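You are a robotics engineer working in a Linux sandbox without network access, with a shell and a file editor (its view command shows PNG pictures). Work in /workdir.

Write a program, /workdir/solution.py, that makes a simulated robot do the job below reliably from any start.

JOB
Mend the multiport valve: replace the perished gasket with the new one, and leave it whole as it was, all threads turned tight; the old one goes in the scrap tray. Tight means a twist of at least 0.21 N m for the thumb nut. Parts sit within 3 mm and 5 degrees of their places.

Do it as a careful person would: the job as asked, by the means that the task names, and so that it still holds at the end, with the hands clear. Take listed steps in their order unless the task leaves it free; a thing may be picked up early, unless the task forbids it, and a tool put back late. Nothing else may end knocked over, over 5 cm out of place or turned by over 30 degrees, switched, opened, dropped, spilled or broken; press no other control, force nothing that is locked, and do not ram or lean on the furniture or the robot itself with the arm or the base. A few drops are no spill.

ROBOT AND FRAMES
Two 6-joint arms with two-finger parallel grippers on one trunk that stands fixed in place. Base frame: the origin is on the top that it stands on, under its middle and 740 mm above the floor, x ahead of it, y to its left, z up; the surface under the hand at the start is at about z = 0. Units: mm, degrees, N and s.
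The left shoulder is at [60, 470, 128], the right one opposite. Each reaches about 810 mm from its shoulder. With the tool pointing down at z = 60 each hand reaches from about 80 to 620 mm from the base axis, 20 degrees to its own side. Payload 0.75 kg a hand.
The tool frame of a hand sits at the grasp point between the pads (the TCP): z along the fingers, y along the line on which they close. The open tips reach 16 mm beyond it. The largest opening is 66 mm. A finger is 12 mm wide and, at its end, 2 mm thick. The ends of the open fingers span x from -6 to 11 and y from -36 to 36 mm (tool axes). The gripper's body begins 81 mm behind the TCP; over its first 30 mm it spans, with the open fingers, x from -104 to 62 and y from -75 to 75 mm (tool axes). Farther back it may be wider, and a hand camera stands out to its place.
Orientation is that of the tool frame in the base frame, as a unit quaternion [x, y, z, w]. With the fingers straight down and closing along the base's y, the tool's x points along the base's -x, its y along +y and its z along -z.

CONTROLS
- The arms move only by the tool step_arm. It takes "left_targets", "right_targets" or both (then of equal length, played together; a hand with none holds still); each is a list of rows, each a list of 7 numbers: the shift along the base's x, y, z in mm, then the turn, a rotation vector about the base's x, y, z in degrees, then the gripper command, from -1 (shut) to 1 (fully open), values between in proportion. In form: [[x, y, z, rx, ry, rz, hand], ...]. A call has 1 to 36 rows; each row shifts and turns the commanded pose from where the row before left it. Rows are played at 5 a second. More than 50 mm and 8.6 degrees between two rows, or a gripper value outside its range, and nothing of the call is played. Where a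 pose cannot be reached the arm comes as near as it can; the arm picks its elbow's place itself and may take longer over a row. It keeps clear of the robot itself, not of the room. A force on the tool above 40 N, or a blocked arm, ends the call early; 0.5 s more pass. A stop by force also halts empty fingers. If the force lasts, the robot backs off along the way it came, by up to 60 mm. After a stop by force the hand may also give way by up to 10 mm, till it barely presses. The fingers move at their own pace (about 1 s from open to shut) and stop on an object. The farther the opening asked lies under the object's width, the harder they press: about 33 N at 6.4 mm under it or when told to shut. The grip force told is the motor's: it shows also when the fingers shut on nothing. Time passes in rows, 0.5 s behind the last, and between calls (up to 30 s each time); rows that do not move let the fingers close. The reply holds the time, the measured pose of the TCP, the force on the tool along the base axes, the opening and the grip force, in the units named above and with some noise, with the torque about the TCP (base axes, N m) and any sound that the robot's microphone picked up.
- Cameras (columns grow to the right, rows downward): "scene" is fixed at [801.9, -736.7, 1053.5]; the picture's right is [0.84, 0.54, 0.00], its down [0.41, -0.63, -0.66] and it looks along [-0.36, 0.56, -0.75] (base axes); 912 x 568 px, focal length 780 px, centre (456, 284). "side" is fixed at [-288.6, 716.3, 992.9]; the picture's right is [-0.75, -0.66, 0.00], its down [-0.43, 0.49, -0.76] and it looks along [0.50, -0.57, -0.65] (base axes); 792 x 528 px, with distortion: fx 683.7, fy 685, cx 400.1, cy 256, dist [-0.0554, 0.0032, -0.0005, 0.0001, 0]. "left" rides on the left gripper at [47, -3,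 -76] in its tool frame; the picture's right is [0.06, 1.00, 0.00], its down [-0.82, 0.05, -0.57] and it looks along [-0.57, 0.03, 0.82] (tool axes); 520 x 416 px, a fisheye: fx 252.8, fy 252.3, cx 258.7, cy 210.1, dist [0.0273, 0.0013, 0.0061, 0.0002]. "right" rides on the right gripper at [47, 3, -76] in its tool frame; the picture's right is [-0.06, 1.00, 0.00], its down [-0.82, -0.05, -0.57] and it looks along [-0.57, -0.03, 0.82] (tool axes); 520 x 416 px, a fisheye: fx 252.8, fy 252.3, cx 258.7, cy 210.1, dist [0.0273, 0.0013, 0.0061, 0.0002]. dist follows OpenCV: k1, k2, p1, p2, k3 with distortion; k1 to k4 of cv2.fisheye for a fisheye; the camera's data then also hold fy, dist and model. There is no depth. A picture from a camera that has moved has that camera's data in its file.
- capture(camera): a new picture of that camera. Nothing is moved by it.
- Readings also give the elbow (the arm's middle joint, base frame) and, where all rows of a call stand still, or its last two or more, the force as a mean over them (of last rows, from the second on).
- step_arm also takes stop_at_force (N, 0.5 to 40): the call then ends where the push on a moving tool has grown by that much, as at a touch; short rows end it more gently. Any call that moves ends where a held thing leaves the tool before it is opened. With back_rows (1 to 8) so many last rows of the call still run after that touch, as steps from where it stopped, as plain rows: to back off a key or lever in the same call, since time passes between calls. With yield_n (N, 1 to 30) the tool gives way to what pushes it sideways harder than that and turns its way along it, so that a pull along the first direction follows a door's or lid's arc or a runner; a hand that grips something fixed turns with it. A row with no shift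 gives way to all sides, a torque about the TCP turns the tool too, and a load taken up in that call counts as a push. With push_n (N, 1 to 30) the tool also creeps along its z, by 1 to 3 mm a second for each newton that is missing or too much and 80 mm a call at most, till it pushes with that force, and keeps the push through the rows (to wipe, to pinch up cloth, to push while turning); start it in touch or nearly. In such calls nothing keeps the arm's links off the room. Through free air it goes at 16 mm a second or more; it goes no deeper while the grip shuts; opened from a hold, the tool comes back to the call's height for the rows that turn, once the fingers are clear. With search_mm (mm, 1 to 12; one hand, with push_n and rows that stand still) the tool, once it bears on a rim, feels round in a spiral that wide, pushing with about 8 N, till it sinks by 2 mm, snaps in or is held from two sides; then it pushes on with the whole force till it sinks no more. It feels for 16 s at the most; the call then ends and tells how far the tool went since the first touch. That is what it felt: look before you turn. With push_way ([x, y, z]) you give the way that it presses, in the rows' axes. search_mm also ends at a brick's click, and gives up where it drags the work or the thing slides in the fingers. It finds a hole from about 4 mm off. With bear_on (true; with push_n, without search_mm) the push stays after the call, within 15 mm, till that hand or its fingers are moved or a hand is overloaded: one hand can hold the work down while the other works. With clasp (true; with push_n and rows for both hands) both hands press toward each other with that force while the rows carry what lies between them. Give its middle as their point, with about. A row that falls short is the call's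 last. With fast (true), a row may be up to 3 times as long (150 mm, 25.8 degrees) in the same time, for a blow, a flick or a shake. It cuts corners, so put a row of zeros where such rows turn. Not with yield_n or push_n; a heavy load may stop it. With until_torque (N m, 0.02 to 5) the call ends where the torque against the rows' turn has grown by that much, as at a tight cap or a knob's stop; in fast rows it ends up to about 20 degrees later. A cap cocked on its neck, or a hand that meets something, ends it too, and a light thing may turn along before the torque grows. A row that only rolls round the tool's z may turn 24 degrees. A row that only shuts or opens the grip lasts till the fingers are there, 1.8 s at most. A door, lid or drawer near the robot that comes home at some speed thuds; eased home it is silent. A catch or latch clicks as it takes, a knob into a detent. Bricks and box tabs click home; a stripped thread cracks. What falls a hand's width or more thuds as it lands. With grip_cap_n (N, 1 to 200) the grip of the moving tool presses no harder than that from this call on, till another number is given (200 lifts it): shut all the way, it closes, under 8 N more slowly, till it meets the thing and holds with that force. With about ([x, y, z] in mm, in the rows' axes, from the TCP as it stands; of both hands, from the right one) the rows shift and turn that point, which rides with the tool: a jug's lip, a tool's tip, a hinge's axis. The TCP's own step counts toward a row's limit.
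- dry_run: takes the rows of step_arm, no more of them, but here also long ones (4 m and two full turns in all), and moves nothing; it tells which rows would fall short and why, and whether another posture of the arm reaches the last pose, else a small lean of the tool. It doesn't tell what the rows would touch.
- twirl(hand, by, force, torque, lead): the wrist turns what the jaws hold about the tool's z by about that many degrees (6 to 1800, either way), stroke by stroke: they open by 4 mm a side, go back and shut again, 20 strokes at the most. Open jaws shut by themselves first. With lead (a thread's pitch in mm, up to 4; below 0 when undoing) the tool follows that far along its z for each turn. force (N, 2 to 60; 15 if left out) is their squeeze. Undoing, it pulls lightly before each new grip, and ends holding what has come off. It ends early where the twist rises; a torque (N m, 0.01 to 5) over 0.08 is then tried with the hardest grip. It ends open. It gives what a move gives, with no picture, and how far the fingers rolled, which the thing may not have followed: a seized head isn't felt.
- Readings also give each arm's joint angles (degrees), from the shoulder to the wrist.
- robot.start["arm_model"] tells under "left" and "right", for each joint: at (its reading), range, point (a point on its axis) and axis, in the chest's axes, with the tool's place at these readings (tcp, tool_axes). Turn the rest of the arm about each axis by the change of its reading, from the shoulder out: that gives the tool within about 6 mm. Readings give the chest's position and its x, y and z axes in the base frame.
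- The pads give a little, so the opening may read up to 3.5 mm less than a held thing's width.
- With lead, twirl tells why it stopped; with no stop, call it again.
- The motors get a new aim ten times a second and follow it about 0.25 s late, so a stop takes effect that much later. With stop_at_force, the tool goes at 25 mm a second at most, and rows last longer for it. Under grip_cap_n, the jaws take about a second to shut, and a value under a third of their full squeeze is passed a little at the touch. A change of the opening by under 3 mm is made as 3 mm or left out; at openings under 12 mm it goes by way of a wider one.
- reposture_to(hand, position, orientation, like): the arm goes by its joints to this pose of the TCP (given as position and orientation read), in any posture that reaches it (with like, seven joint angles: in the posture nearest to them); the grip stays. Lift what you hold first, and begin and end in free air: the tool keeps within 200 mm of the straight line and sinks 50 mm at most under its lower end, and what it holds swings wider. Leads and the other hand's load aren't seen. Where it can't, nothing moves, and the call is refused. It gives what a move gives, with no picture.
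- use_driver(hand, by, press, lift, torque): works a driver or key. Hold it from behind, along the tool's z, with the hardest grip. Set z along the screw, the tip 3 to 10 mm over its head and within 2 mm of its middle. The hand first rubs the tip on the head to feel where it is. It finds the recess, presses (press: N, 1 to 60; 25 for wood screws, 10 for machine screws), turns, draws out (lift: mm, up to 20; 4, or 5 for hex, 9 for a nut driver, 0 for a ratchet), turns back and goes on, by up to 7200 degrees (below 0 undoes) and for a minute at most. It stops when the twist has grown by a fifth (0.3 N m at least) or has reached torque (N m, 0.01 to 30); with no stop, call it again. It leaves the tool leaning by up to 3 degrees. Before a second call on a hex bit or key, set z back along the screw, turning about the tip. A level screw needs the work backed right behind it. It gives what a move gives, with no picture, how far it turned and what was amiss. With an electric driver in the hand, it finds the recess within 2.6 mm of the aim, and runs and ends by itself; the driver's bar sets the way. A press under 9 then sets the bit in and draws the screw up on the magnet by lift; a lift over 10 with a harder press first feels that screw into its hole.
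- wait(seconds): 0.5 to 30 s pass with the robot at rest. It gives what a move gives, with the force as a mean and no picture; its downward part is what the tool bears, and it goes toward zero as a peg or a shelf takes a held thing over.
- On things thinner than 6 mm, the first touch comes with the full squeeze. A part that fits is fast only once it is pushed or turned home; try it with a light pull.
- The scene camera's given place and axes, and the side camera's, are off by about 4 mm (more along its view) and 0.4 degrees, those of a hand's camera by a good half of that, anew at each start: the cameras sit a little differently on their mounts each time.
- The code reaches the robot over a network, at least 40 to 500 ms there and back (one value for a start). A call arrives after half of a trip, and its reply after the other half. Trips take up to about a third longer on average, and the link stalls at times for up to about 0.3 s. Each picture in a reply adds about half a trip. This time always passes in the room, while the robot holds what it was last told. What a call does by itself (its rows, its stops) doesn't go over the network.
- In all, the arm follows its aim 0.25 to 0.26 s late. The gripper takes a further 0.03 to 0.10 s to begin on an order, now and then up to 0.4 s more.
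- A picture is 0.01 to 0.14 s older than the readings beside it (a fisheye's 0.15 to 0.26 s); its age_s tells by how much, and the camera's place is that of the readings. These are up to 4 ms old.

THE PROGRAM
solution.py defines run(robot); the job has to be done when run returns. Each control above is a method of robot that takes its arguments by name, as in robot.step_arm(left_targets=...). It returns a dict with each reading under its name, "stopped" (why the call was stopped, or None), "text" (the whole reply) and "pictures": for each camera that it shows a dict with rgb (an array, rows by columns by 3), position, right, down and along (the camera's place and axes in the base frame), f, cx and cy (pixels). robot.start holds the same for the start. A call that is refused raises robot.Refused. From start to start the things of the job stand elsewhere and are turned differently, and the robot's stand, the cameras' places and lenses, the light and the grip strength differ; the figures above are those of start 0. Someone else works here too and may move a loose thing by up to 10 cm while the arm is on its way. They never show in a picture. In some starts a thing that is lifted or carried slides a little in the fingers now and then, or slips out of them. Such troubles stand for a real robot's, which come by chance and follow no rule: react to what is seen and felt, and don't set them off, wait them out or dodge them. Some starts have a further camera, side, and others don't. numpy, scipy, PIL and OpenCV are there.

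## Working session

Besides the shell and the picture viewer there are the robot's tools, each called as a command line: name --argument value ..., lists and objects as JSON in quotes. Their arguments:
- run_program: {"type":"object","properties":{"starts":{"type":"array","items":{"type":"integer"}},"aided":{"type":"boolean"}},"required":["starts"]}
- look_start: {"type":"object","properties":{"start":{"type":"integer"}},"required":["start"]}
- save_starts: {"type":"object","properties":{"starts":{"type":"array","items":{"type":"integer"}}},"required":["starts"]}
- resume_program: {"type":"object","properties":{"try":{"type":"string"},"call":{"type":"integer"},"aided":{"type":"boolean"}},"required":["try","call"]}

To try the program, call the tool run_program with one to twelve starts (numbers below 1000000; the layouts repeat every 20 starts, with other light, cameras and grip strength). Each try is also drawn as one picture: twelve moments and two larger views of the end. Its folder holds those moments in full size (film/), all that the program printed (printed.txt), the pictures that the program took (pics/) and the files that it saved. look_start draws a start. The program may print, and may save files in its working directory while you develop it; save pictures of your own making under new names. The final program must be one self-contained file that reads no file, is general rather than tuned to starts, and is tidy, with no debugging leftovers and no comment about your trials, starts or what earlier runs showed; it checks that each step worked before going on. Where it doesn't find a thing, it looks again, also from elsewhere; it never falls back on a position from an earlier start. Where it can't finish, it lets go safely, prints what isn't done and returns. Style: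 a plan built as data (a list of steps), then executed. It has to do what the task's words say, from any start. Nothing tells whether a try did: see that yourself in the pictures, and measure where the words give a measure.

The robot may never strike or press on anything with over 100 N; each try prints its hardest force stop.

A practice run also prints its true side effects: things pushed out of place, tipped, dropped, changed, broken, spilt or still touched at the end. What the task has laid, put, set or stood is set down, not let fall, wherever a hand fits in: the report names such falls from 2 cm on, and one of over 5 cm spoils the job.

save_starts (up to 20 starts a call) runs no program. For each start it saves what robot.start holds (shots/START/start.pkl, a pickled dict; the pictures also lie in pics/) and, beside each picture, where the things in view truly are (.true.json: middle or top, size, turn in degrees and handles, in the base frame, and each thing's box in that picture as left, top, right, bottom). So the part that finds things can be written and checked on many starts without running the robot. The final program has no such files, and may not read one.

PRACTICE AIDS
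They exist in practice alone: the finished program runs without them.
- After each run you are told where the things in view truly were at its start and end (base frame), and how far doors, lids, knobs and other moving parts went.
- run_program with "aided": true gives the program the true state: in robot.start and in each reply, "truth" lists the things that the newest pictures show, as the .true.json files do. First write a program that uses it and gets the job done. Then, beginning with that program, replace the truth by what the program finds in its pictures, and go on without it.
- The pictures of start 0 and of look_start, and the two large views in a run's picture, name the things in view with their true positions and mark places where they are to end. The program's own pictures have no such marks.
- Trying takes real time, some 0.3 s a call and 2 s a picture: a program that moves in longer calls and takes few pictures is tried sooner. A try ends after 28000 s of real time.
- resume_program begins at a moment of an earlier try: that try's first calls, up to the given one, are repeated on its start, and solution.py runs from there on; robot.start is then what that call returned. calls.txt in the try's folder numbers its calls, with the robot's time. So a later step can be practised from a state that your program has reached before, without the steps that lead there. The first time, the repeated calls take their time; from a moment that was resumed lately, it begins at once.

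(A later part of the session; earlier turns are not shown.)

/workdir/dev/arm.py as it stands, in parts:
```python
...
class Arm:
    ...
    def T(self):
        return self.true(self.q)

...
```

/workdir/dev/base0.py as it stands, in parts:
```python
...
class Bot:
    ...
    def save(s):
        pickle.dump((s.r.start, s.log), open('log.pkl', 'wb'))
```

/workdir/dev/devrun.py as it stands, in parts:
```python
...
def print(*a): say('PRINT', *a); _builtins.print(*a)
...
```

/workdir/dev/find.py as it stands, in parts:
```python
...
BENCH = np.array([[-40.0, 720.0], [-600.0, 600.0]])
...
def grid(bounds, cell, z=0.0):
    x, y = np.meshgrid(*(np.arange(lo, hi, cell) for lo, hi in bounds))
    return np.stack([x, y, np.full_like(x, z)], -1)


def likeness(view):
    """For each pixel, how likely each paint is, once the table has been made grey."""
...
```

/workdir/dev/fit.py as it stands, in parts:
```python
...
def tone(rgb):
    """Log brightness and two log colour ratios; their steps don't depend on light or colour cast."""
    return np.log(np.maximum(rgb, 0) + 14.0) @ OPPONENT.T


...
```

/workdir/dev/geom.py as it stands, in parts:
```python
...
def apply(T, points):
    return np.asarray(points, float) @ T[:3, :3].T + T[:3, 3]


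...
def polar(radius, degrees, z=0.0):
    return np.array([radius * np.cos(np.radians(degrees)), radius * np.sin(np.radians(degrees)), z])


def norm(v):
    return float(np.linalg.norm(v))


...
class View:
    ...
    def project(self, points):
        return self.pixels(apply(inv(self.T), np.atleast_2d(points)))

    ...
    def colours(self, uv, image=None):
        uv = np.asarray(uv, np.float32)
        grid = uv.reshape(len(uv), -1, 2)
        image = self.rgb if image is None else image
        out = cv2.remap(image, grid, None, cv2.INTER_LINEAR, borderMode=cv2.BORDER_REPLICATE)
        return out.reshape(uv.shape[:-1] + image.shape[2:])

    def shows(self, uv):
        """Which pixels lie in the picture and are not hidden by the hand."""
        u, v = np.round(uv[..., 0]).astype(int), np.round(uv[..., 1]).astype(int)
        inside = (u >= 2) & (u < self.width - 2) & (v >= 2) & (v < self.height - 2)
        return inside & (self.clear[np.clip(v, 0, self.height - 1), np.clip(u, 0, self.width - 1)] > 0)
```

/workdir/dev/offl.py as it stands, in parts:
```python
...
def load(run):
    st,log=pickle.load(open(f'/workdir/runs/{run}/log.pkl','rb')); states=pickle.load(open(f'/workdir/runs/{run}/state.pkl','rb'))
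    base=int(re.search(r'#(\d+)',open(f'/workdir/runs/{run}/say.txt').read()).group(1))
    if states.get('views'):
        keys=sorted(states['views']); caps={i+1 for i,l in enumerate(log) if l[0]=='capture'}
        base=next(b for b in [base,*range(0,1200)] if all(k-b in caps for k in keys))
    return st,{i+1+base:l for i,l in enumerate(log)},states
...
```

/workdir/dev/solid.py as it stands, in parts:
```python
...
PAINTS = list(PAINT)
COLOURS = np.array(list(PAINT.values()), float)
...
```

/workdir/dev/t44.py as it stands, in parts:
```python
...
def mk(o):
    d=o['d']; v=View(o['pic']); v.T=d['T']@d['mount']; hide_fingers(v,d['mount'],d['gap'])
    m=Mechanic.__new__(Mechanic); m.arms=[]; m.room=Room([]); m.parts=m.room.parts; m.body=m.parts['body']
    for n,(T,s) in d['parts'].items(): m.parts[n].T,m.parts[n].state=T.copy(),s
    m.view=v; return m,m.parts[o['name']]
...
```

```bash
cd /workdir; cat dev/t56.py; cat dev/t54.py; cat dev/t55.py; cat dev/t57.py; cat dev/t43.py; cat dev/t52.py
```

```text
# close looks at fallen things -> /tmp/c56.pkl
from offl import *
from t43 import TRUE
import glob, collections
out=[]; normal=collections.Counter()
for f in sorted(sum((glob.glob(f'/workdir/runs/{r}_*/say.txt') for r in ('038','041')),[])):
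    run=f.split('/')[-2]; txt=open(f).read(); L=None
    for c,name,tl in re.findall(r'#(\d+) t=\d+ look [^\n]*\n\s+(lever|cover) moved[^\n]*true[^\n]* t(\d+) err',txt):
        c=int(c); L=L or load(run); st,log,states=L; d=states['views'][c]
        if d['load'] or d['parts'][name][0][2,3]>60 and int(tl)<60: continue
        if int(tl)<60:
            normal[name,run]+=1
            if normal[name,run]>1 or sum(k[0]==name for k in normal)>8: continue
        t=[t for t in log[c][2]['truth'] if t['name']==TRUE[name][0]][0]
        body=states[1]['parts']['body']['T']; tv=[x for x in st['truth'] if x['name']=='valve cover'][0]['centre']
        out.append(dict(run=run,c=c,name=name,d=d,pic=dict(log[c][2]['pictures'][d['side']]),truth=t,off=body[:3,3]-[tv[0]-18,tv[1],0]))
pickle.dump(out,open('/tmp/c56.pkl','wb')); print(len(out),collections.Counter((o['name'],o['truth']['tilt']//45*45) for o in out))
# all hypotheses with their measures -> /tmp/h54.pkl
from t44 import *
def one(o):
    m,p=mk(o); v=m.view; c=np.array(o['truth']['centre'],float)+o['off']; p.state='lost'
    job.note_spot=lambda *a: None
    F.TRIED.clear(); g=m.suspect(p,c+[30,-20,0]); others=[Thing(x.kind.solids,x.T,None,False) for x in m.known() if x is not p]
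    find(v,p.kind,g,others); out=[]
    for t in F.TRIED:
        e=err(o,t.T); enough=max(20,0.4*p.kind.size*v.focal[0]/norm(t.T[:3,3]-v.T[:3,3]))
        if t.seen>=enough and t.support>0.45:
            out.append(dict(T=t.T,e=e,seen=t.seen,due=t.due,sup=t.support,score=t.score,rest=p.kind.rests_at(t.T),iou=overlap(v,p.kind,t.T,others),low=apply(t.T,p.kind.shell)[:,2].min()))
    return dict(key=f"{o['run'][1:].replace('_start',':')}:{o['c']} {o['name'][:5]} t{o['truth']['tilt']}",name=o['name'],h=out,away=norm(c-v.T[:3,3]))
if __name__=='__main__':
    from multiprocessing import Pool
    cs=[o for o in pickle.load(open(sys.argv[3] if len(sys.argv)>3 else '/tmp/c43.pkl','rb')) if eval(sys.argv[1])]
    pickle.dump(Pool(2).map(one,cs,1),open(sys.argv[2],'wb'))
import pickle,sys
R=pickle.load(open(sys.argv[1],'rb'))
def good(r,h): return h['e'][0]<10 and abs(h['e'][1])<(11 if 'nut' in r['name'] else 7)
def ev(f,least=.5,show=False):
    n={'g':0,'b':0,'n':0,'miss':0}
    for r in R:
        hs=[h for h in r['h'] if h['sup']>least]
        if not hs: n['n']+=1; continue
        b=max(hs,key=f); gs=[h for h in hs if good(r,h)]
        k='g' if good(r,b) else 'miss' if gs else 'b'; n[k]+=1
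        d=lambda h: f"{h['seen']}/{h['sup']:.2f} s{h['score']:.2f} i{h['iou']:.2f} {'R' if h['rest'] else 'T'} e{h['e'][0]:.0f},{h['e'][1]:.0f} low{h['low']:.0f}"
        if show and k!='g': print(' ',r['key'],f"{r['away']:.0f}mm",d(b),'<>',d(max(gs,key=f)) if gs else '')
    return n
if __name__=='__main__':
    for a,b,c in ((.5,0,.1),(0,1,.1),(0,2,.1),(0,2,.2),(0,3,.2),(0,3,.3),(0,5,.3)):
        print(a,b,c,ev(lambda h:h['sup']+a*h['score']+b*h['iou']+c*h['rest']))
    ev(lambda h:h['sup']+3*h['iou']+.2*h['rest'],show=True)
# draw the best hypotheses near the truth
from t44 import *
from PIL import Image
cs=pickle.load(open(sys.argv[1],'rb')); ims=[]
for key in sys.argv[2:]:
    run,c=key.split(':'); o=next(o for o in cs if o['run']==run and o['c']==int(c))
    m,p=mk(o); v=m.view; c=np.array(o['truth']['centre'],float)+o['off']; p.state='lost'
    g=m.suspect(p,c+[30,-20,0]); F.TRIED.clear(); find(v,p.kind,g,[])
    ts=sorted((t for t in F.TRIED if abs(err(o,t.T)[1])<8 and err(o,t.T)[0]<40),key=lambda t:-t.seen)[:2]
    for t in ts:
        print(key,t.seen,round(t.support,2),err(o,t.T),t.T[2,:3],round(overlap(v,p.kind,t.T,[]),2))
        e=Edges(v,[t],2.0); uv=v.project(apply(t.T,p.kind.shell)); lo=(uv.min(0)-12).clip(0).astype(int); size=int(np.ptp(uv,axis=0).max()+24); s=400/size
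        im=cv2.warpAffine(v.rgb,np.array([[s,0,-s*lo[0]],[0,s,-s*lo[1]]]),(400,400),flags=cv2.INTER_CUBIC).clip(0,255).astype(np.uint8)
        for q in e.uv: cv2.circle(im,tuple(int(x) for x in (q-lo)*s),1,(0,255,0),-1)
        ims.append(im)
while len(ims)%4: ims.append(ims[0]*0)
Image.fromarray(np.vstack([np.hstack(ims[k:k+4]) for k in range(0,len(ims),4)])).save('/tmp/o.png')
# collect spot cases: /tmp/c43.pkl
from offl import *
import glob, collections
TRUE = {'lever': ('selector lever', (-26, 0, 10)), 'cover': ('valve cover', (18, 0, 25)), 'rotor': ('valve rotor', (0, 0, 33)),
        'old gasket': ('perished gasket', (0, 0, 4)), 'new gasket': ('new gasket', (0, 0, 4)), 'tray': ('scrap tray', (0, 0, 16)),
        **{n: ('thumb nut', (0, 0, 23)) for n in NUTS}}
if __name__=='__main__':
  out=[]
  for f in sorted(sum((glob.glob(f'/workdir/runs/{r}_*/say.txt') for r in sys.argv[1:]),[])):
    run=f.split('/')[-2]; txt=open(f).read(); sp=re.findall(r'#(\d+) t=\d+ spot (lever|cover|rotor|old gasket|new gasket|tray|nut \d) (.*)',txt)
    st,log,states=load(run)
    if 1 not in states: continue
    sp=[s for s in sp if int(s[0])>states[1]['call']]; count=collections.Counter(); seen=set()
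    for c,name,rest in sp:
        c=int(c)
        if c not in states['views']: continue
        d=states['views'][c]; truth=log[c][2].get('truth') or []
        ts=[t for t in truth if t['name']==TRUE[name][0]]
        if name in NUTS:
            known=[apply(T,(0,0,23)) for n,(T,s) in d['parts'].items() if n in NUTS and n!=name and s!='lost']
            ts=[t for t in ts if all(norm(k-t['centre'])>22 for k in known)]
        t=ts[0] if ts else None
        key=(name,tuple(np.round(np.array(t['centre'])/8)) if t else None); sig=(key,tuple(np.round(d['T'][:3,3]/15)))
        if sig in seen or count[key]>=(5 if t else 6): continue
        seen.add(sig); count[key]+=1
        body=states[1]['parts']['body']['T']; tv=[x for x in st['truth'] if x['name']=='valve cover'][0]['centre']
        pic=dict(log[c][2]['pictures'][d['side']])
        out.append(dict(run=run,c=c,name=name,d=d,pic=pic,truth=t,off=body[:3,3]-[tv[0]-18,tv[1],0],old=rest))
  pickle.dump(out,open('/tmp/c43.pkl','wb')); print(len(out),sum(o['truth'] is None for o in out))
  print(collections.Counter((o['run'][2:].replace('_start',':'),o['name'][:5],o['truth']['tilt'],int(o['truth']['centre'][2])) for o in out if o['truth'] and o['truth']['tilt']>3))
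from sim_look import *
from PIL import Image
def crop(run,c,name,half=45,z=8):
    st,log,states=load(run); v,d=view_at(log,states,c)
    later=[k for k in sorted(states['views']) if k>c]
    T=states['views'][later[0]]['parts'][name][0] if later else d['parts'][name][0]
    u,w=v.project(apply(T,(-20 if name=='lever' else 0,0,10)))[0].astype(int)
    im=np.pad(v.rgb,((200,200),(200,200),(0,0)))[w+200-half:w+200+half,u+200-half:u+200+half]
    return cv2.resize(im,(320,320),interpolation=cv2.INTER_CUBIC).clip(0,255).astype(np.uint8)
items=[a.split(':') for a in sys.argv[1:]]
ims=[crop(r,int(c),n,int(h)) for r,c,n,h in items]
while len(ims)%4: ims.append(ims[0]*0)
Image.fromarray(np.vstack([np.hstack(ims[k:k+4]) for k in range(0,len(ims),4)])).save('/tmp/o.png')
```

```bash
cd /workdir/dev; cat t44.py; export OMP_NUM_THREADS=1; python3 t43.py 042 | cut -c1-300; python3 - <<'E'
import pickle
cs=pickle.load(open('/tmp/c43.pkl','rb'))
import collections
print(collections.Counter((o['truth']['tilt']//45*45 if o['truth'] else None) for o in cs))
E
time python3 t54.py "o['name']=='lever' and o['truth']" /tmp/h42.pkl; python3 t55.py /tmp/h42.pkl
```

```text
# all hypotheses of the upright and tilted search on the cases of t43
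from sim_look import *
from t43 import TRUE
import find as F
def mk(o):
    d=o['d']; v=View(o['pic']); v.T=d['T']@d['mount']; hide_fingers(v,d['mount'],d['gap'])
    m=Mechanic.__new__(Mechanic); m.arms=[]; m.room=Room([]); m.parts=m.room.parts; m.body=m.parts['body']
    for n,(T,s) in d['parts'].items(): m.parts[n].T,m.parts[n].state=T.copy(),s
    m.view=v; return m,m.parts[o['name']]
def err(o,T):
    t=o['truth']; c=apply(T,TRUE[o['name']][1])-o['off']; tl=tilt_of(T); tt=t['tilt']
    if 'gasket' in o['name']: tt=min(tt,180-tt); tl=min(tl,180-tl)
    return norm(c-t['centre']),tl-tt
def one(o):
    m,p=mk(o); v=m.view; kind=p.kind; t0=time.time()
    aim=np.array(o['truth']['centre'],float)+o['off']+[30,-20,0]
    known=[x for x in m.known() if x is not p]; others=[Thing(x.kind.solids,x.T,None,False) for x in known]
    for x in m.room.standing(p):
        if x.kind is kind or x.name=='leaflet': v.hide(apply(x.T,x.kind.shell))
    g=guesses(v,kind,aim[:2,None]+[-170,170],0)
    if norm(aim[:2]-m.body.T[:2,3])<130: g+=guesses(v,kind,m.body.T[:2,3:]+[-90,90],80,2)
    F.TRIED.clear(); find(v,kind,g,others); a=list(F.TRIED); F.TRIED.clear()
    for T,_ in g: find(v,kind,tilted(v,kind,T),others,True)
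    def d(t):
        ps=painted(v,kind,t.T[None,:3,3],t.T[None,:3,:3])[0]; e=err(o,t.T)
        return (t.support*(t.seen>=20)+.5*ps,f'{t.seen}/{t.support:.2f} p{ps:.2f} e{e[0]:.0f},{e[1]:.0f}')
    A=sorted(map(d,a))[::-1]; B=sorted(map(d,F.TRIED))[::-1]
    return f"{o['run'][1:].replace('_start',':')}:{o['c']} {o['name'][:5]} t{o['truth']['tilt']} {norm(aim-v.T[:3,3]):.0f}mm U[{A[0][1] if A else ''}] T[{' | '.join(b[1] for b in B[:2])}] {time.time()-t0:.0f}s"
if __name__=='__main__':
    from multiprocessing import Pool
    cs=[o for o in pickle.load(open('/tmp/c43.pkl','rb')) if o['name'] not in NUTS and eval(sys.argv[1])]
    print('\n'.join(Pool(2).map(one,cs,1)))
88 0
Counter({('2:17', 'lever', 179, 10): 12, ('2:7', 'lever', 179, 10): 12, ('2:0', 'lever', 4, 9): 5, ('2:4', 'lever', 179, 10): 5, ('2:1', 'lever', 4, 9): 4, ('2:13', 'lever', 4, 9): 4, ('2:15', 'lever', 4, 9): 4, ('2:6', 'lever', 179, 10): 4, ('2:15', 'lever', 179, 10): 3, ('2:2', 'lever', 90, 12): 3
Counter({135: 47, 0: 33, 90: 8})
0.5 0 0.1 {'g': 51, 'b': 0, 'n': 0, 'miss': 37}
0 1 0.1 {'g': 55, 'b': 0, 'n': 0, 'miss': 33}
0 2 0.1 {'g': 66, 'b': 0, 'n': 0, 'miss': 22}
0 2 0.2 {'g': 67, 'b': 0, 'n': 0, 'miss': 21}
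0 3 0.2 {'g': 69, 'b': 0, 'n': 0, 'miss': 19}
0 3 0.3 {'g': 69, 'b': 0, 'n': 0, 'miss': 19}
0 5 0.3 {'g': 69, 'b': 0, 'n': 0, 'miss': 19}
  42:11:76 lever t179 211mm 57/0.97 s0.77 i0.82 R e2,-176 low-1 <> 99/0.97 s0.77 i0.74 R e1,1 low1
  42:13:118 lever t179 229mm 47/0.83 s0.74 i0.77 R e4,-176 low-1 <> 77/0.80 s0.79 i0.77 R e3,0 low-0
  42:15:247 lever t179 230mm 50/0.93 s0.72 i0.78 R e2,-176 low0 <> 71/0.80 s0.77 i0.80 R e1,1 low2
  42:15:290 lever t179 245mm 46/0.92 s0.74 i0.77 R e2,-176 low0 <> 69/0.81 s0.75 i0.79 R e1,1 low1
  42:17:127 lever t179 265mm 50/1.00 s0.83 i0.79 R e2,-175 low0 <> 76/0.96 s0.76 i0.74 R e1,1 low0
  42:17:273 lever t179 231mm 65/0.92 s0.81 i0.78 R e0,-174 low2 <> 94/0.89 s0.77 i0.75 R e1,1 low1
  42:3:206 lever t179 217mm 70/0.90 s0.76 i0.74 R e3,-175 low-1 <> 98/0.82 s0.76 i0.77 R e2,1 low1
  42:3:250 lever t179 240mm 43/0.88 s0.75 i0.79 R e2,-175 low-0 <> 72/0.83 s0.74 i0.76 R e1,1 low0
  42:4:114 lever t179 268mm 36/0.78 s0.72 i0.77 R e3,-176 low-1 <> 66/0.80 s0.73 i0.74 R e2,1 low-0
  42:4:158 lever t179 227mm 44/0.77 s0.75 i0.79 R e3,-176 low-1 <> 78/0.80 s0.78 i0.77 R e2,1 low0
  42:4:257 lever t179 214mm 45/0.70 s0.72 i0.76 R e3,-175 low-1 <> 77/0.73 s0.76 i0.74 R e2,1 low1
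  42:6:84 lever t179 238mm 58/0.92 s0.79 i0.81 R e1,-176 low0 <> 83/0.83 s0.75 i0.77 R e1,1 low1
  42:6:248 lever t179 228mm 62/0.93 s0.80 i0.79 R e5,-175 low-3 <> 77/0.80 s0.80 i0.75 R e1,1 low0
  42:6:313 lever t179 218mm 65/0.92 s0.81 i0.78 R e2,-174 low0 <> 98/0.83 s0.78 i0.76 R e2,1 low0
  42:7:74 lever t179 239mm 52/0.96 s0.84 i0.80 R e4,-176 low-3 <> 85/0.97 s0.72 i0.71 R e1,1 low0
  42:7:630 lever t179 269mm 51/0.88 s0.81 i0.79 R e6,-176 low-5 <> 89/0.95 s0.76 i0.72 R e2,1 low-0
  42:9:159 lever t179 247mm 44/0.86 s0.72 i0.74 R e3,-176 low-1 <> 69/0.77 s0.75 i0.76 R e2,1 low-0
  42:9:183 lever t179 261mm 50/0.85 s0.71 i0.74 R e3,-175 low-1 <> 61/0.77 s0.73 i0.72 R e2,1 low-0
  42:9:227 lever t179 251mm 39/0.89 s0.76 i0.74 R e2,-175 low1 <> 67/0.75 s0.76 i0.73 R e3,1 low0
real	4m21.693s
user	8m4.863s
sys	0m19.387s
```

```bash
cd /workdir/dev; export OMP_NUM_THREADS=1; cat > t59.py <<'E'
from t44 import *
from PIL import Image
cs=pickle.load(open('/tmp/c43.pkl','rb')); ims=[]
sel=[o for o in cs if o['truth']['tilt']>170][::5][:10]+[o for o in cs if o['truth']['tilt']<10][::7][:5]
for o in sel:
    m,p=mk(o); v=m.view; c=np.array(o['truth']['centre'],float)+o['off']
    u,w=v.project(c[None])[0].astype(int); half=int(55*v.focal[0]/norm(c-v.T[:3,3]))
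    im=np.pad(v.rgb,((200,200),(200,200),(0,0)))[w+200-half:w+200+half,u+200-half:u+200+half]
    ims.append(cv2.resize(im,(280,280),interpolation=cv2.INTER_CUBIC).clip(0,255).astype(np.uint8))
while len(ims)%5: ims.append(ims[0]*0)
Image.fromarray(np.vstack([np.hstack(ims[k:k+5]) for k in range(0,len(ims),5)])).save('/tmp/o.png')
E
python3 t59.py; grep -n "socket" geom.py solid.py fit.py hand.py; sed -n 1,200p solid.py | sed -n 1,40p
```

```text
solid.py:9:         "worn": (136, 116, 84), "pit": (68, 61, 50), "paper": (182, 177, 168), "socket": (75, 20, 18)}
from geom import *


# ---------------------------------------------------------------- solid models

PAINT = {"table": (140, 143, 145), "plate": (180, 180, 180), "beige": (178, 165, 138),
         "black": (54, 56, 58), "blue": (52, 98, 185), "red": (192, 46, 42), "brass": (185, 135, 35),
         "steel": (190, 190, 190), "card": (165, 118, 76), "white": (225, 222, 210),
         "worn": (136, 116, 84), "pit": (68, 61, 50), "paper": (182, 177, 168), "socket": (75, 20, 18)}
PAINTS = list(PAINT)
COLOURS = np.array(list(PAINT.values()), float)


def tube(paint, radius, z0, z1, at=(0, 0), bore=0.0, frame=np.eye(4), edges=True):
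    """A cylinder, solid or bored, along the z of its frame."""
    return (True, frame @ pose((at[0], at[1], (z0 + z1) / 2)), (radius, bore, (z1 - z0) / 2), paint, edges)


def prism(paint, corners, z0, z1, frame=np.eye(4), edges=True):
    """An upright prism on a convex polygon, whose corners go round to the left."""
    corners = np.array(corners, float)
    middle = corners.mean(0)
    return (False, frame @ pose((*middle, (z0 + z1) / 2)), (corners - middle, (z1 - z0) / 2), paint, edges)


def block(paint, xs, ys, zs, frame=np.eye(4), edges=True):
    return prism(paint, [(xs[0], ys[0]), (xs[1], ys[0]), (xs[1], ys[1]), (xs[0], ys[1])], *zs, frame, edges)


def cast(solids, eye, rays):
    """Distance, paint and normal of what each ray meets first; the table lies at z = 0."""
    count = len(rays)
    far = np.where(rays[:, 2] < -1e-3, -eye[2] / np.minimum(rays[:, 2], -1e-3), 1e5)
    paint = np.zeros(count, int)
    normal = np.tile([0.0, 0.0, 1.0], (count, 1))
    for round_, T, size, colour, _ in solids:
        to = T[:3, 3] - eye
        reach2 = size[-1] ** 2 + (size[0] ** 2 if round_ else (size[0] ** 2).sum(1).max())
        along = rays @ to
        near = np.flatnonzero(to @ to - along ** 2 <= reach2)
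```

View /tmp/o.png

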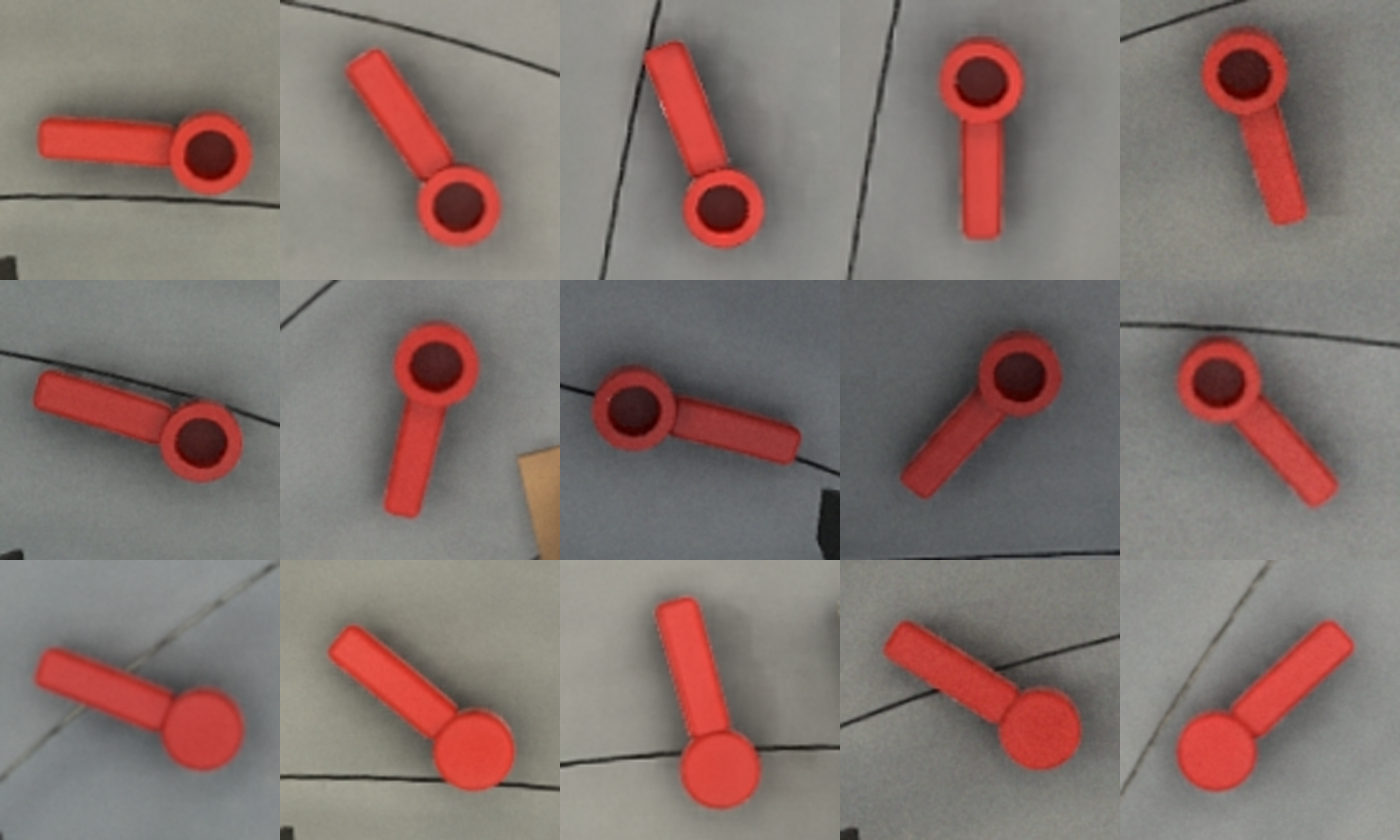

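```bash
cd /workdir/dev; export OMP_NUM_THREADS=1; grep -n "def tone" -A6 *.py | grep -v _v | head -10; cat > t60.py <<'E'
from t44 import *
cs=pickle.load(open('/tmp/c43.pkl','rb')); H={r['key']:r for r in pickle.load(open('/tmp/h42.pkl','rb'))}
rows=[]
for o in [o for o in cs if o['truth']['tilt']>170][::3]:
    m,p=mk(o); v=m.view; key=f"{o['run'][1:].replace('_start',':')}:{o['c']} lever t{o['truth']['tilt']}"
    h=max((h for h in H[key]['h'] if abs(h['e'][1])<7 and h['e'][0]<10),key=lambda h:h['sup'])
    uv = v.project(grid(BENCH, 8.0).reshape(-1, 3)); seen = v.colours(uv[v.shows(uv)]); tones = tone(seen)
    grey = seen[(np.abs(tones[:, 1:]).max(1) < 0.3) & (tones[:, 0] > 4.3)]; gain = COLOURS[0] / np.median(grey, 0)
    s=v.project(apply(h['T'],np.array([polar(r,a) for r in (2,5) for a in range(0,360,45)])))
    b=v.project(apply(h['T'],np.array([(-x,0,7.) for x in range(25,58,4)])))
    L=likeness(v)
    print(key,(v.colours(s)*gain).mean(0).round(),(v.colours(b)*gain).mean(0).round(),tone((v.colours(s)*gain).mean(0)).round(2),tone((v.colours(b)*gain).mean(0)).round(2),v.colours(s,L['red']).mean().round(2),v.colours(b,L['red']).mean().round(2))
print(tone(COLOURS[PAINTS.index('red')]),tone(COLOURS[PAINTS.index('socket')]))
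E
python3 t60.py
```

```text
fit.py:9:def tone(rgb):
fit.py-10-    """Log brightness and two log colour ratios; their steps don't depend on light or colour cast."""
fit.py-11-    return np.log(np.maximum(rgb, 0) + 14.0) @ OPPONENT.T
fit.py-12-
fit.py-13-
fit.py-14-class Thing:
fit.py-15-    """A model at a pose. doubt: how far off the pose may be, along and about the axes of a pivot in its frame."""
--
fit_old.py:9:def tone(rgb):
fit_old.py-10-    """Log brightness and two log colour ratios; their steps don't depend on light or colour cast."""
42:1:151 lever t179 [77. 29. 28.] [202.  71.  68.] [4.  0.7 0.4] [4.7 0.9 0.4] 0.15 0.96
42:15:247 lever t179 [76. 36. 36.] [198.  70.  66.] [4.1 0.5 0.3] [4.7 0.9 0.4] 0.34 0.96
42:17:127 lever t179 [79. 43. 44.] [210.  72.  68.] [4.2 0.4 0.2] [4.8 0.9 0.5] 0.58 0.96
42:17:273 lever t179 [80. 42. 43.] [213.  74.  70.] [4.2 0.5 0.3] [4.8 0.9 0.5] 0.57 0.95
42:17:398 lever t179 [75. 35. 35.] [200.  69.  64.] [4.1 0.6 0.3] [4.7 0.9 0.5] 0.28 0.97
42:17:586 lever t179 [79. 37. 37.] [201.  72.  68.] [4.1 0.5 0.3] [4.8 0.9 0.4] 0.4 0.95
42:2:139 lever t179 [68. 32. 33.] [190.  63.  59.] [4.  0.5 0.3] [4.7 0.9 0.5] 0.16 0.98
42:3:206 lever t179 [74. 35. 35.] [195.  74.  71.] [4.1 0.5 0.3] [4.8 0.8 0.4] 0.3 0.92
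42:4:158 lever t179 [82. 41. 41.] [199.  71.  68.] [4.2 0.5 0.3] [4.7 0.9 0.4] 0.56 0.96
42:4:257 lever t179 [84. 42. 43.] [208.  79.  77.] [4.2 0.5 0.3] [4.8 0.8 0.4] 0.57 0.87
42:6:289 lever t179 [81. 35. 35.] [208.  67.  64.] [4.1 0.6 0.3] [4.7 0.9 0.5] 0.36 0.97
42:7:80 lever t179 [78. 33. 34.] [196.  66.  64.] [4.1 0.6 0.3] [4.7 0.9 0.5] 0.27 0.97
42:7:171 lever t179 [78. 35. 35.] [207.  77.  75.] [4.1 0.6 0.3] [4.8 0.8 0.4] 0.35 0.91
42:7:415 lever t179 [75. 32. 32.] [209.  79.  77.] [4.  0.6 0.3] [4.8 0.8 0.4] 0.23 0.88
42:7:675 lever t179 [80. 36. 37.] [208.  76.  74.] [4.1 0.6 0.3] [4.8 0.8 0.4] 0.39 0.92
42:9:183 lever t179 [83. 38. 39.] [203.  79.  77.] [4.2 0.6 0.3] [4.8 0.8 0.4] 0.49 0.86
[4.5 1.2 0.6] [3.8 0.9 0.5]
```

```bash
cd /workdir/dev; export OMP_NUM_THREADS=1; sed -i 's/"socket": (75, 20, 18)/"socket": (82, 33, 32)/' solid.py; python3 t60.py | cut -c60- | head -8; cp /tmp/c43.pkl /tmp/c43_042.pkl; time python3 t54.py "o['name']=='lever' and o['truth'] and (o['truth']['tilt']>45 and o['run'] not in ('042_start7','042_start17') or o['c']%3==0)" /tmp/h42.pkl; python3 t55.py /tmp/h42.pkl
```

```text
 0.4] [4.7 0.9 0.4] 0.11 0.95
5 0.3] [4.7 0.9 0.4] 0.11 0.96
4 0.2] [4.8 0.9 0.5] 0.17 0.96
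5 0.3] [4.8 0.9 0.5] 0.17 0.95
6 0.3] [4.7 0.9 0.5] 0.1 0.97
5 0.3] [4.8 0.9 0.4] 0.13 0.95
 0.3] [4.7 0.9 0.5] 0.06 0.97
 0.3] [4.8 0.8 0.4] 0.1 0.92
0.5 0 0.1 {'g': 18, 'b': 0, 'n': 0, 'miss': 34}
0 1 0.1 {'g': 25, 'b': 0, 'n': 0, 'miss': 27}
0 2 0.1 {'g': 28, 'b': 0, 'n': 0, 'miss': 24}
0 2 0.2 {'g': 30, 'b': 0, 'n': 0, 'miss': 22}
0 3 0.2 {'g': 40, 'b': 0, 'n': 0, 'miss': 12}
0 3 0.3 {'g': 40, 'b': 0, 'n': 0, 'miss': 12}
0 5 0.3 {'g': 47, 'b': 0, 'n': 0, 'miss': 5}
  42:11:76 lever t179 211mm 57/0.97 s0.70 i0.76 R e2,-176 low-1 <> 84/0.82 s0.79 i0.78 R e1,1 low1
  42:15:247 lever t179 230mm 50/0.93 s0.70 i0.75 R e2,-176 low0 <> 63/0.70 s0.78 i0.81 R e1,1 low1
  42:15:290 lever t179 245mm 46/0.92 s0.71 i0.74 R e2,-176 low0 <> 62/0.73 s0.77 i0.80 R e1,1 low1
  42:15:307 lever t179 258mm 39/0.85 s0.70 i0.75 R e2,-176 low0 <> 60/0.74 s0.78 i0.78 R e1,1 low1
  42:3:250 lever t179 240mm 43/0.88 s0.71 i0.75 R e2,-175 low-0 <> 67/0.77 s0.76 i0.77 R e1,1 low0
  42:6:84 lever t179 238mm 58/0.92 s0.75 i0.78 R e1,-176 low0 <> 76/0.76 s0.77 i0.78 R e1,1 low1
  42:6:248 lever t179 228mm 59/0.88 s0.73 i0.75 R e3,-176 low-1 <> 74/0.77 s0.80 i0.77 R e1,1 low0
  42:6:313 lever t179 218mm 78/0.89 s0.79 i0.76 R e4,-174 low-1 <> 94/0.80 s0.78 i0.78 R e2,1 low0
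  42:7:630 lever t179 269mm 51/1.00 s0.76 i0.75 R e5,-177 low-4 <> 73/0.86 s0.78 i0.75 R e2,1 low-0
  42:9:159 lever t179 247mm 44/0.86 s0.70 i0.72 R e3,-176 low-1 <> 64/0.71 s0.75 i0.76 R e3,1 low-0
  42:9:183 lever t179 261mm 50/0.85 s0.68 i0.70 R e3,-175 low-1 <> 61/0.72 s0.74 i0.72 R e2,1 low-0
  42:9:227 lever t179 251mm 54/0.85 s0.74 i0.72 R e4,-175 low-2 <> 64/0.72 s0.76 i0.74 R e3,1 low0
real	2m37.331s
user	4m51.821s
sys	0m10.284s
```

```bash
cd /workdir; sed -n '/tumble 0/,$p' runs/042_start7/say.txt | grep -vE "sink|pull" | cut -c1-190 | head -60
```

```text
---- tumble 0 #53 t=147
#55 t=149 look right arm [0. 0. 0. 0. 0. 0.] lever:96/0.92
       lever moved [ 0.3  0.2 -0.2 -0.3  0.  -0.1] at [ 493.2 -218.8    0.5] y1 t3.1 true [467, -222, 9] y1 t4 err [-0.3  2.8  0.1]
#59 t=157 took lever right T [ 493.1 -217.9   19.6] head 21 lean 3 q [31. 33. 82. -3. 61. 10.] gap 28.30
#64 t=166 look right arm [0. 0. 0. 0. 0. 0.] lever:86/0.96
       lever moved [ 0.3 -0.1  0.3  1.  -2.6 -0.3] at [ 496.4 -218.8   87.4] y1 t6.4 true [470, -223, 95] y1 t5 err [-0.5  3.7 -0.5]
#66 t=168 look right arm [0. 0. 0. 0. 0. 0.] lever:86/0.96 body:8/1.00
       lever moved [-0.   0.   0.   0.  -0.2 -0. ] at [ 493.5 -220.4   92.1] y0 t4.0 true [468, -224, 101] y1 t3 err [-1.1  3.6 -0.8]
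  #68 t=172.7 step_arm ['heard: thud'] 
#70 t=176 look right arm [ 0.3 -0.1  0.3 -0.   0.1  0. ] cover:12/0.91 nut 1:17/0.93 body:65/0.76
#72 t=180 look right arm [0. 0. 0. 0. 0. 0.] cover:22/0.95 nut 1:24/0.83 tray:5/1.00 body:58/0.67
#74 t=189 look right arm [-0.  -0.5 -0.2  0.1  0.   0. ] cover:35/0.93 tray:48/0.83 body:96/0.70
#74 t=189 spot lever [499.3 -88.   -1. ] y37 t4 53 0.95 0.77 true [479, -108, 10] y-143 t179 err [-0.9  4.  -2.6]
wide lever 0.01 1/0.00
#76 t=202 look right arm [0. 0. 0. 0. 0. 0.] lever:2/0.01 body:37/0.29
       lever moved [ 2.  -1.9  0.3 -0.1 -0.   0.3] at [502.  -88.2  -0.6] y38 t3.5 true [425, -191, 10] y-141 t179 err [55.9 86.6 -2.2]
#78 t=208 look right arm [-0.2 -0.1 -0.1  0.   0.  -0. ] cover:124/0.87 rotor:27/1.00 nut 1:23/0.98 nut 3:46/0.96 tray:40/0.75 body:120/0.79
#80 t=218 look right arm [-0.2 -0.4  0.1  0.1 -0.   0. ] cover:108/0.91 nut 1:34/0.89 tray:16/0.64 body:101/0.76
#80 t=218 spot lever [ 443.4 -171.7   19.8] y38 t180 82 0.99 0.79 true [425, -191, 10] y-141 t179 err [-2.   3.2 -0.2]
#82 t=229 look right arm [0. 0. 0. 0. 0. 0.] lever:145/0.74 tray:26/0.74 body:44/0.39
       lever moved [-0.   0.3 -1.6 -0.2  0.4 -0.3] at [ 443.6 -172.    21.4] y38 t179.8 true [425, -191, 10] y-141 t179 err [-1.7  2.9  1.2]
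#89 t=241 took lever right T [ 446.4 -169.6   23.7] head 39 lean 1 q [39. 32. 84. -1. 62. -2.] gap 28.90
wide lever 0.67 135/0.67
#93 t=249 look right arm [0.1 0.1 0.4 0.  0.  0.2] lever:135/0.67 tray:22/0.67 body:91/0.68
       lever moved [-0.4  0.   0.6  0.   0.5 -0.6] at [ 443.8 -172.8  104.3] y38 t179.6 true [426, -192, 93] y-141 t179 err [-2.5  3.1  1.1]
wide lever 0.69 137/0.69
#95 t=254 look right arm [0. 0. 0. 0. 0. 0.] lever:137/0.69
       lever moved [ 0.2  0.1  0.1  0.2 -0.5  0.1] at [ 558.4 -445.9  110.4] y90 t179.5 true [560, -474, 98] y-90 t179 err [-1.7  2.   2.5]
#103 t=268 look right arm [0. 0. 0. 0. 0. 0.] lever:142/0.73
       lever moved [-0.3 -0.1 -0.5 -0.3 -0.3 -0.1] at [ 560.1 -443.2   22.7] y90 t179.4 true [561, -470, 10] y-89 t179 err [-0.8  0.8  2.8]
#105 t=272 look right arm [0. 0. 0. 0. 0. 0.] tray:34/0.98
#107 t=281 look right arm [0. 0. 0. 0. 0. 0.] 
#107 t=281 spot lever [ 560.4 -442.7   19. ] y91 t180 77 0.80 0.77 true [561, -470, 10] y-89 t179 err [-0.2  1.3 -1. ]
#109 t=292 look right arm [0. 0. 0. 0. 0. 0.] lever:122/0.73
       lever moved [-0.  -0.1 -3.5  0.1 -0.3  0.8] at [ 560.3 -442.8   22.4] y90 t179.6 true [561, -470, 10] y-89 t179 err [-0.7  1.2  2.6]
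#113 t=299 took lever right T [ 560.9 -433.9   22.5] head 90 lean 39 q [ 18.  43.  73. -38.  78. -62.] gap 28.90
wide lever 0.63 129/0.63
#117 t=306 look right arm [0. 0. 0. 0. 0. 0.] lever:128/0.63
       lever moved [-0.4  0.1  0.4 -0.4 -0.3  0.6] at [ 561.3 -442.7  107.8] y90 t179.4 true [563, -471, 95] y-90 t179 err [-1.8  2.3  2.9]
wide lever 0.66 135/0.66
#119 t=313 look right arm [0. 0. 0. 0. 0. 0.] lever:135/0.66
       lever moved [ 0.3  0.1 -0.8  0.2  0.2  0. ] at [ 491.  -218.2  153.3] y38 t90.1 true [500, -230, 127] y136 t90 err [-2.1  4.6  0.3]
wide lever 0.34 50/0.42
#135 t=341 look right arm [0. 0. 0. 0. 0. 0.] lever:41/0.34 tray:46/0.83
       lever moved [ 0.  -0.1 -5.4  0.3  0.4  0.8] at [ 496.6 -221.1    2.1] y91 t3.6 true [496, -200, 10] y94 t179 err [  0.9 -47.6   0.6]
#137 t=346 look right arm [0. 0. 0. 0. 0. 0.] tray:120/0.90
#139 t=354 look right arm [0. 0. 0. 0. 0. 0.] body:40/0.85
#139 t=354 spot lever [ 496.5 -222.7   18.9] y-87 t180 83 0.70 0.76 true [496, -200, 10] y94 t179 err [-0.6  3.3 -1.1]
#141 t=366 look right arm [0. 0. 0. 0. 0. 0.] lever:120/0.72 tray:58/0.82 body:38/0.69
       lever moved [-0.7  0.  -1.7  0.1  0.1 -0.8] at [ 496.5 -222.    20.6] y-86 t179.6 true [496, -200, 10] y94 t179 err [-1.   4.   0.6]
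#145 t=373 took lever right T [ 497.4 -232.    18.7] head -86 lean 38 q [15. 32. 94. 46. 53. 72.] gap 29.10
wide lever 0.69 145/0.69
#149 t=381 look right arm [-0.4 -0.   0.4  0.2  0.3 -0. ] lever:145/0.69 tray:57/0.80 body:90/0.72
       lever moved [ 0.2  0.2 -0.2  0.3  0.1 -0.4] at [ 496.9 -219.1  109.4] y-86 t179.1 true [497, -197, 99] y94 t179 err [-1.6  4.   0.6]
wide lever 0.69 146/0.69
#151 t=387 look right arm [0. 0. 0. 0. 0. 0.] lever:146/0.69
       lever moved [-0.1 -0.   0.1 -0.   0.2 -0. ] at [ 492.2 -218.9  153.9] y-9 t90.1 true [501, -230, 128] y135 t90 err [-1.8  4.  -0.1]
wide lever 0.36 52/0.44
#167 t=415 look right arm [0. 0. 0. 0. 0. 0.] lever:42/0.36 tray:48/0.93
       lever moved [-0.3 -0.1 -1.5  0.3  0.6  0.4] at [ 493.8 -223.2    1.1] y90 t2.6 true [494, -202, 10] y92 t179 err [ -0.3 -47.6   0.1]
```

```bash
cd /workdir; sed -n '/^#119 /,/^#135 /p' runs/042_start7/say.txt | cut -c1-150; sed -n '120,135p' runs/042_start7/calls.txt | cut -c1-220; grep -c . runs/042_start7/calls.txt; for s in 2 17 15 0 6; do echo == $s; grep -E "CYCLE|PRINT" runs/042_start$s/say.txt | cut -c1-150 | uniq -c | head -12; done
```

```text
#119 t=313 look right arm [0. 0. 0. 0. 0. 0.] lever:135/0.66
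       lever moved [ 0.3  0.1 -0.8  0.2  0.2  0. ] at [ 491.  -218.2  153.3] y38 t90.1 true [500, -230, 127] y136 t90 err [-2.1  4.6  0.3]
#122 t=321    sink 13.8 [-1.1 -0.3  9.6] F [12.5, 10.2, -2.4]
#123 t=322    sink 11.6 [-0.4  0.4 12. ] F [-0.7, -0.5, -4.7]
#124 t=324    sink 9.5 [-0.1 -0.1  8.2] F [0.0, 0.3, 2.7]
#125 t=325    sink 7.3 [-0.9  0.7  6.1] F [-8.9, -7.9, 0.2]
#126 t=326    sink 5.1 [0.2 1.  5.4] F [4.2, 3.1, 1.3]
#127 t=327    sink 2.9 [0.3 0.4 2.2] F [1.4, 1.3, 3.6]
#128 t=328    sink 0.7 [-0.4  0.6  1. ] F [8.1, 8.5, 9.0]
#129 t=330    sink -1.5 [1.  0.5 1.3] F [-9.9, -7.4, 3.8]
#130 t=332    sink -3.6 [1.  0.7 1. ] F [3.2, 4.1, 10.6]
wide lever 0.34 50/0.42
#135 t=341 look right arm [0. 0. 0. 0. 0. 0.] lever:41/0.34 tray:46/0.83
120 317.7 s step_arm
121 319.7 s step_arm
122 320.9 s step_arm
123 322.1 s step_arm
124 323.5 s step_arm
125 324.7 s step_arm
126 325.9 s step_arm
127 327.3 s step_arm
128 328.5 s step_arm
129 330.0 s step_arm
130 331.6 s step_arm
131 336.3 s step_arm
132 337.2 s step_arm
133 338.7 s step_arm
134 341.4 s step_arm
135 341.7 s capture
759
== 2
      1 PRINT CYCLE true [378, 351, 12] y-20 t90 -> True true [343, 300, 9] y136 t4 50 calls
      1 PRINT park lever: the lever is not seen in the fingers
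      1 PRINT CYCLE true [298, 282, 10] y-52 t179 -> True true [297, 319, 9] y-2 t4 183 calls
      1 PRINT CYCLE true [316, 321, 9] y1 t4 -> True true [297, 320, 9] y-1 t4 26 calls
      1 PRINT CYCLE true [289, 328, 12] y-60 t90 -> True true [297, 320, 9] y0 t4 52 calls
      1 PRINT CYCLE true [296, 323, 12] y174 t90 -> True true [297, 319, 9] y-1 t4 49 calls
      1 PRINT reached the end #495 t=854 real 826
== 17
      1 PRINT _tumble lever: the left hand cannot reach [135. 239. 108.]
      1 PRINT CYCLE true [123, 248, 9] y-56 t4 -> True true [119, 259, 9] y-47 t4 26 calls
      1 PRINT _tumble lever: the left hand cannot reach [134. 238. 106.]
      1 PRINT CYCLE true [118, 228, 10] y75 t179 -> True true [119, 258, 10] y134 t179 28 calls
      1 PRINT park lever: the lever is not seen in the fingers
      1 PRINT CYCLE true [117, 257, 10] y131 t179 -> True true [119, 260, 9] y-47 t4 80 calls
      5 PRINT park lever: the lever is not seen in the fingers
      1 PRINT CYCLE true [80, 207, 10] y101 t179 -> True true [121, 259, 9] y-47 t4 493 calls
      1 PRINT CYCLE true [155, 236, 9] y-15 t4 -> True true [119, 259, 9] y-46 t4 25 calls
      1 PRINT reached the end #802 t=1482 real 1255
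== 15
      1 PRINT CYCLE true [468, -344, 9] y13 t4 -> True true [477, -340, 9] y-179 t4 32 calls
      1 PRINT CYCLE true [432, -333, 12] y-131 t90 -> True true [478, -340, 9] y-178 t4 55 calls
      1 PRINT park lever: the lever has swung in the fingers
      1 PRINT CYCLE true [414, -308, 9] y168 t4 -> True true [436, -360, 9] y52 t4 36 calls
      1 PRINT CYCLE true [430, -309, 10] y-127 t179 -> True true [434, -359, 10] y-135 t179 25 calls
      1 PRINT park lever: stopped in row 7 (right hand): the held thing left the tool; the commanded pose is now the measured one
      1 PRINT CYCLE true [442, -345, 10] y-135 t179 -> True true [433, -359, 10] y-135 t179 40 calls
      1 PRINT reached the end #326 t=656 real 680
== 0
      1 PRINT CYCLE true [212, 292, 9] y29 t4 -> True true [155, 235, 9] y-47 t4 25 calls
      1 PRINT CYCLE true [164, 204, 9] y59 t4 -> True true [174, 188, 9] y91 t4 26 calls
      1 PRINT _tumble lever: the left hand cannot reach [174. 211. 107.]
      1 PRINT CYCLE true [166, 184, 9] y23 t4 -> True true [155, 234, 9] y-47 t4 26 calls
      1 PRINT CYCLE true [170, 222, 9] y-113 t4 -> True true [172, 241, 9] y-88 t4 27 calls
      1 PRINT CYCLE true [187, 202, 9] y-175 t4 -> True true [192, 195, 9] y134 t4 28 calls
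      1 PRINT reached the end #275 t=539 real 650
== 6
      1 PRINT _tumble lever: the left hand cannot reach [190. 268. 101.]
      1 PRINT CYCLE true [240, 295, 10] y132 t179 -> True true [161, 281, 10] y135 t179 28 calls
      1 PRINT CYCLE true [146, 304, 12] y118 t90 -> True true [162, 282, 9] y-47 t4 55 calls
      1 PRINT CYCLE true [178, 268, 9] y-102 t4 -> True true [160, 282, 9] y-45 t4 25 calls
      1 PRINT _tumble lever: the left hand cannot reach [191. 267. 105.]
      1 PRINT CYCLE true [164, 270, 10] y-67 t179 -> True true [197, 247, 10] y-44 t179 25 calls
      1 PRINT CYCLE true [214, 283, 10] y-50 t179 -> True true [196, 246, 10] y-45 t179 49 calls
      1 PRINT reached the end #334 t=683 real 726
```

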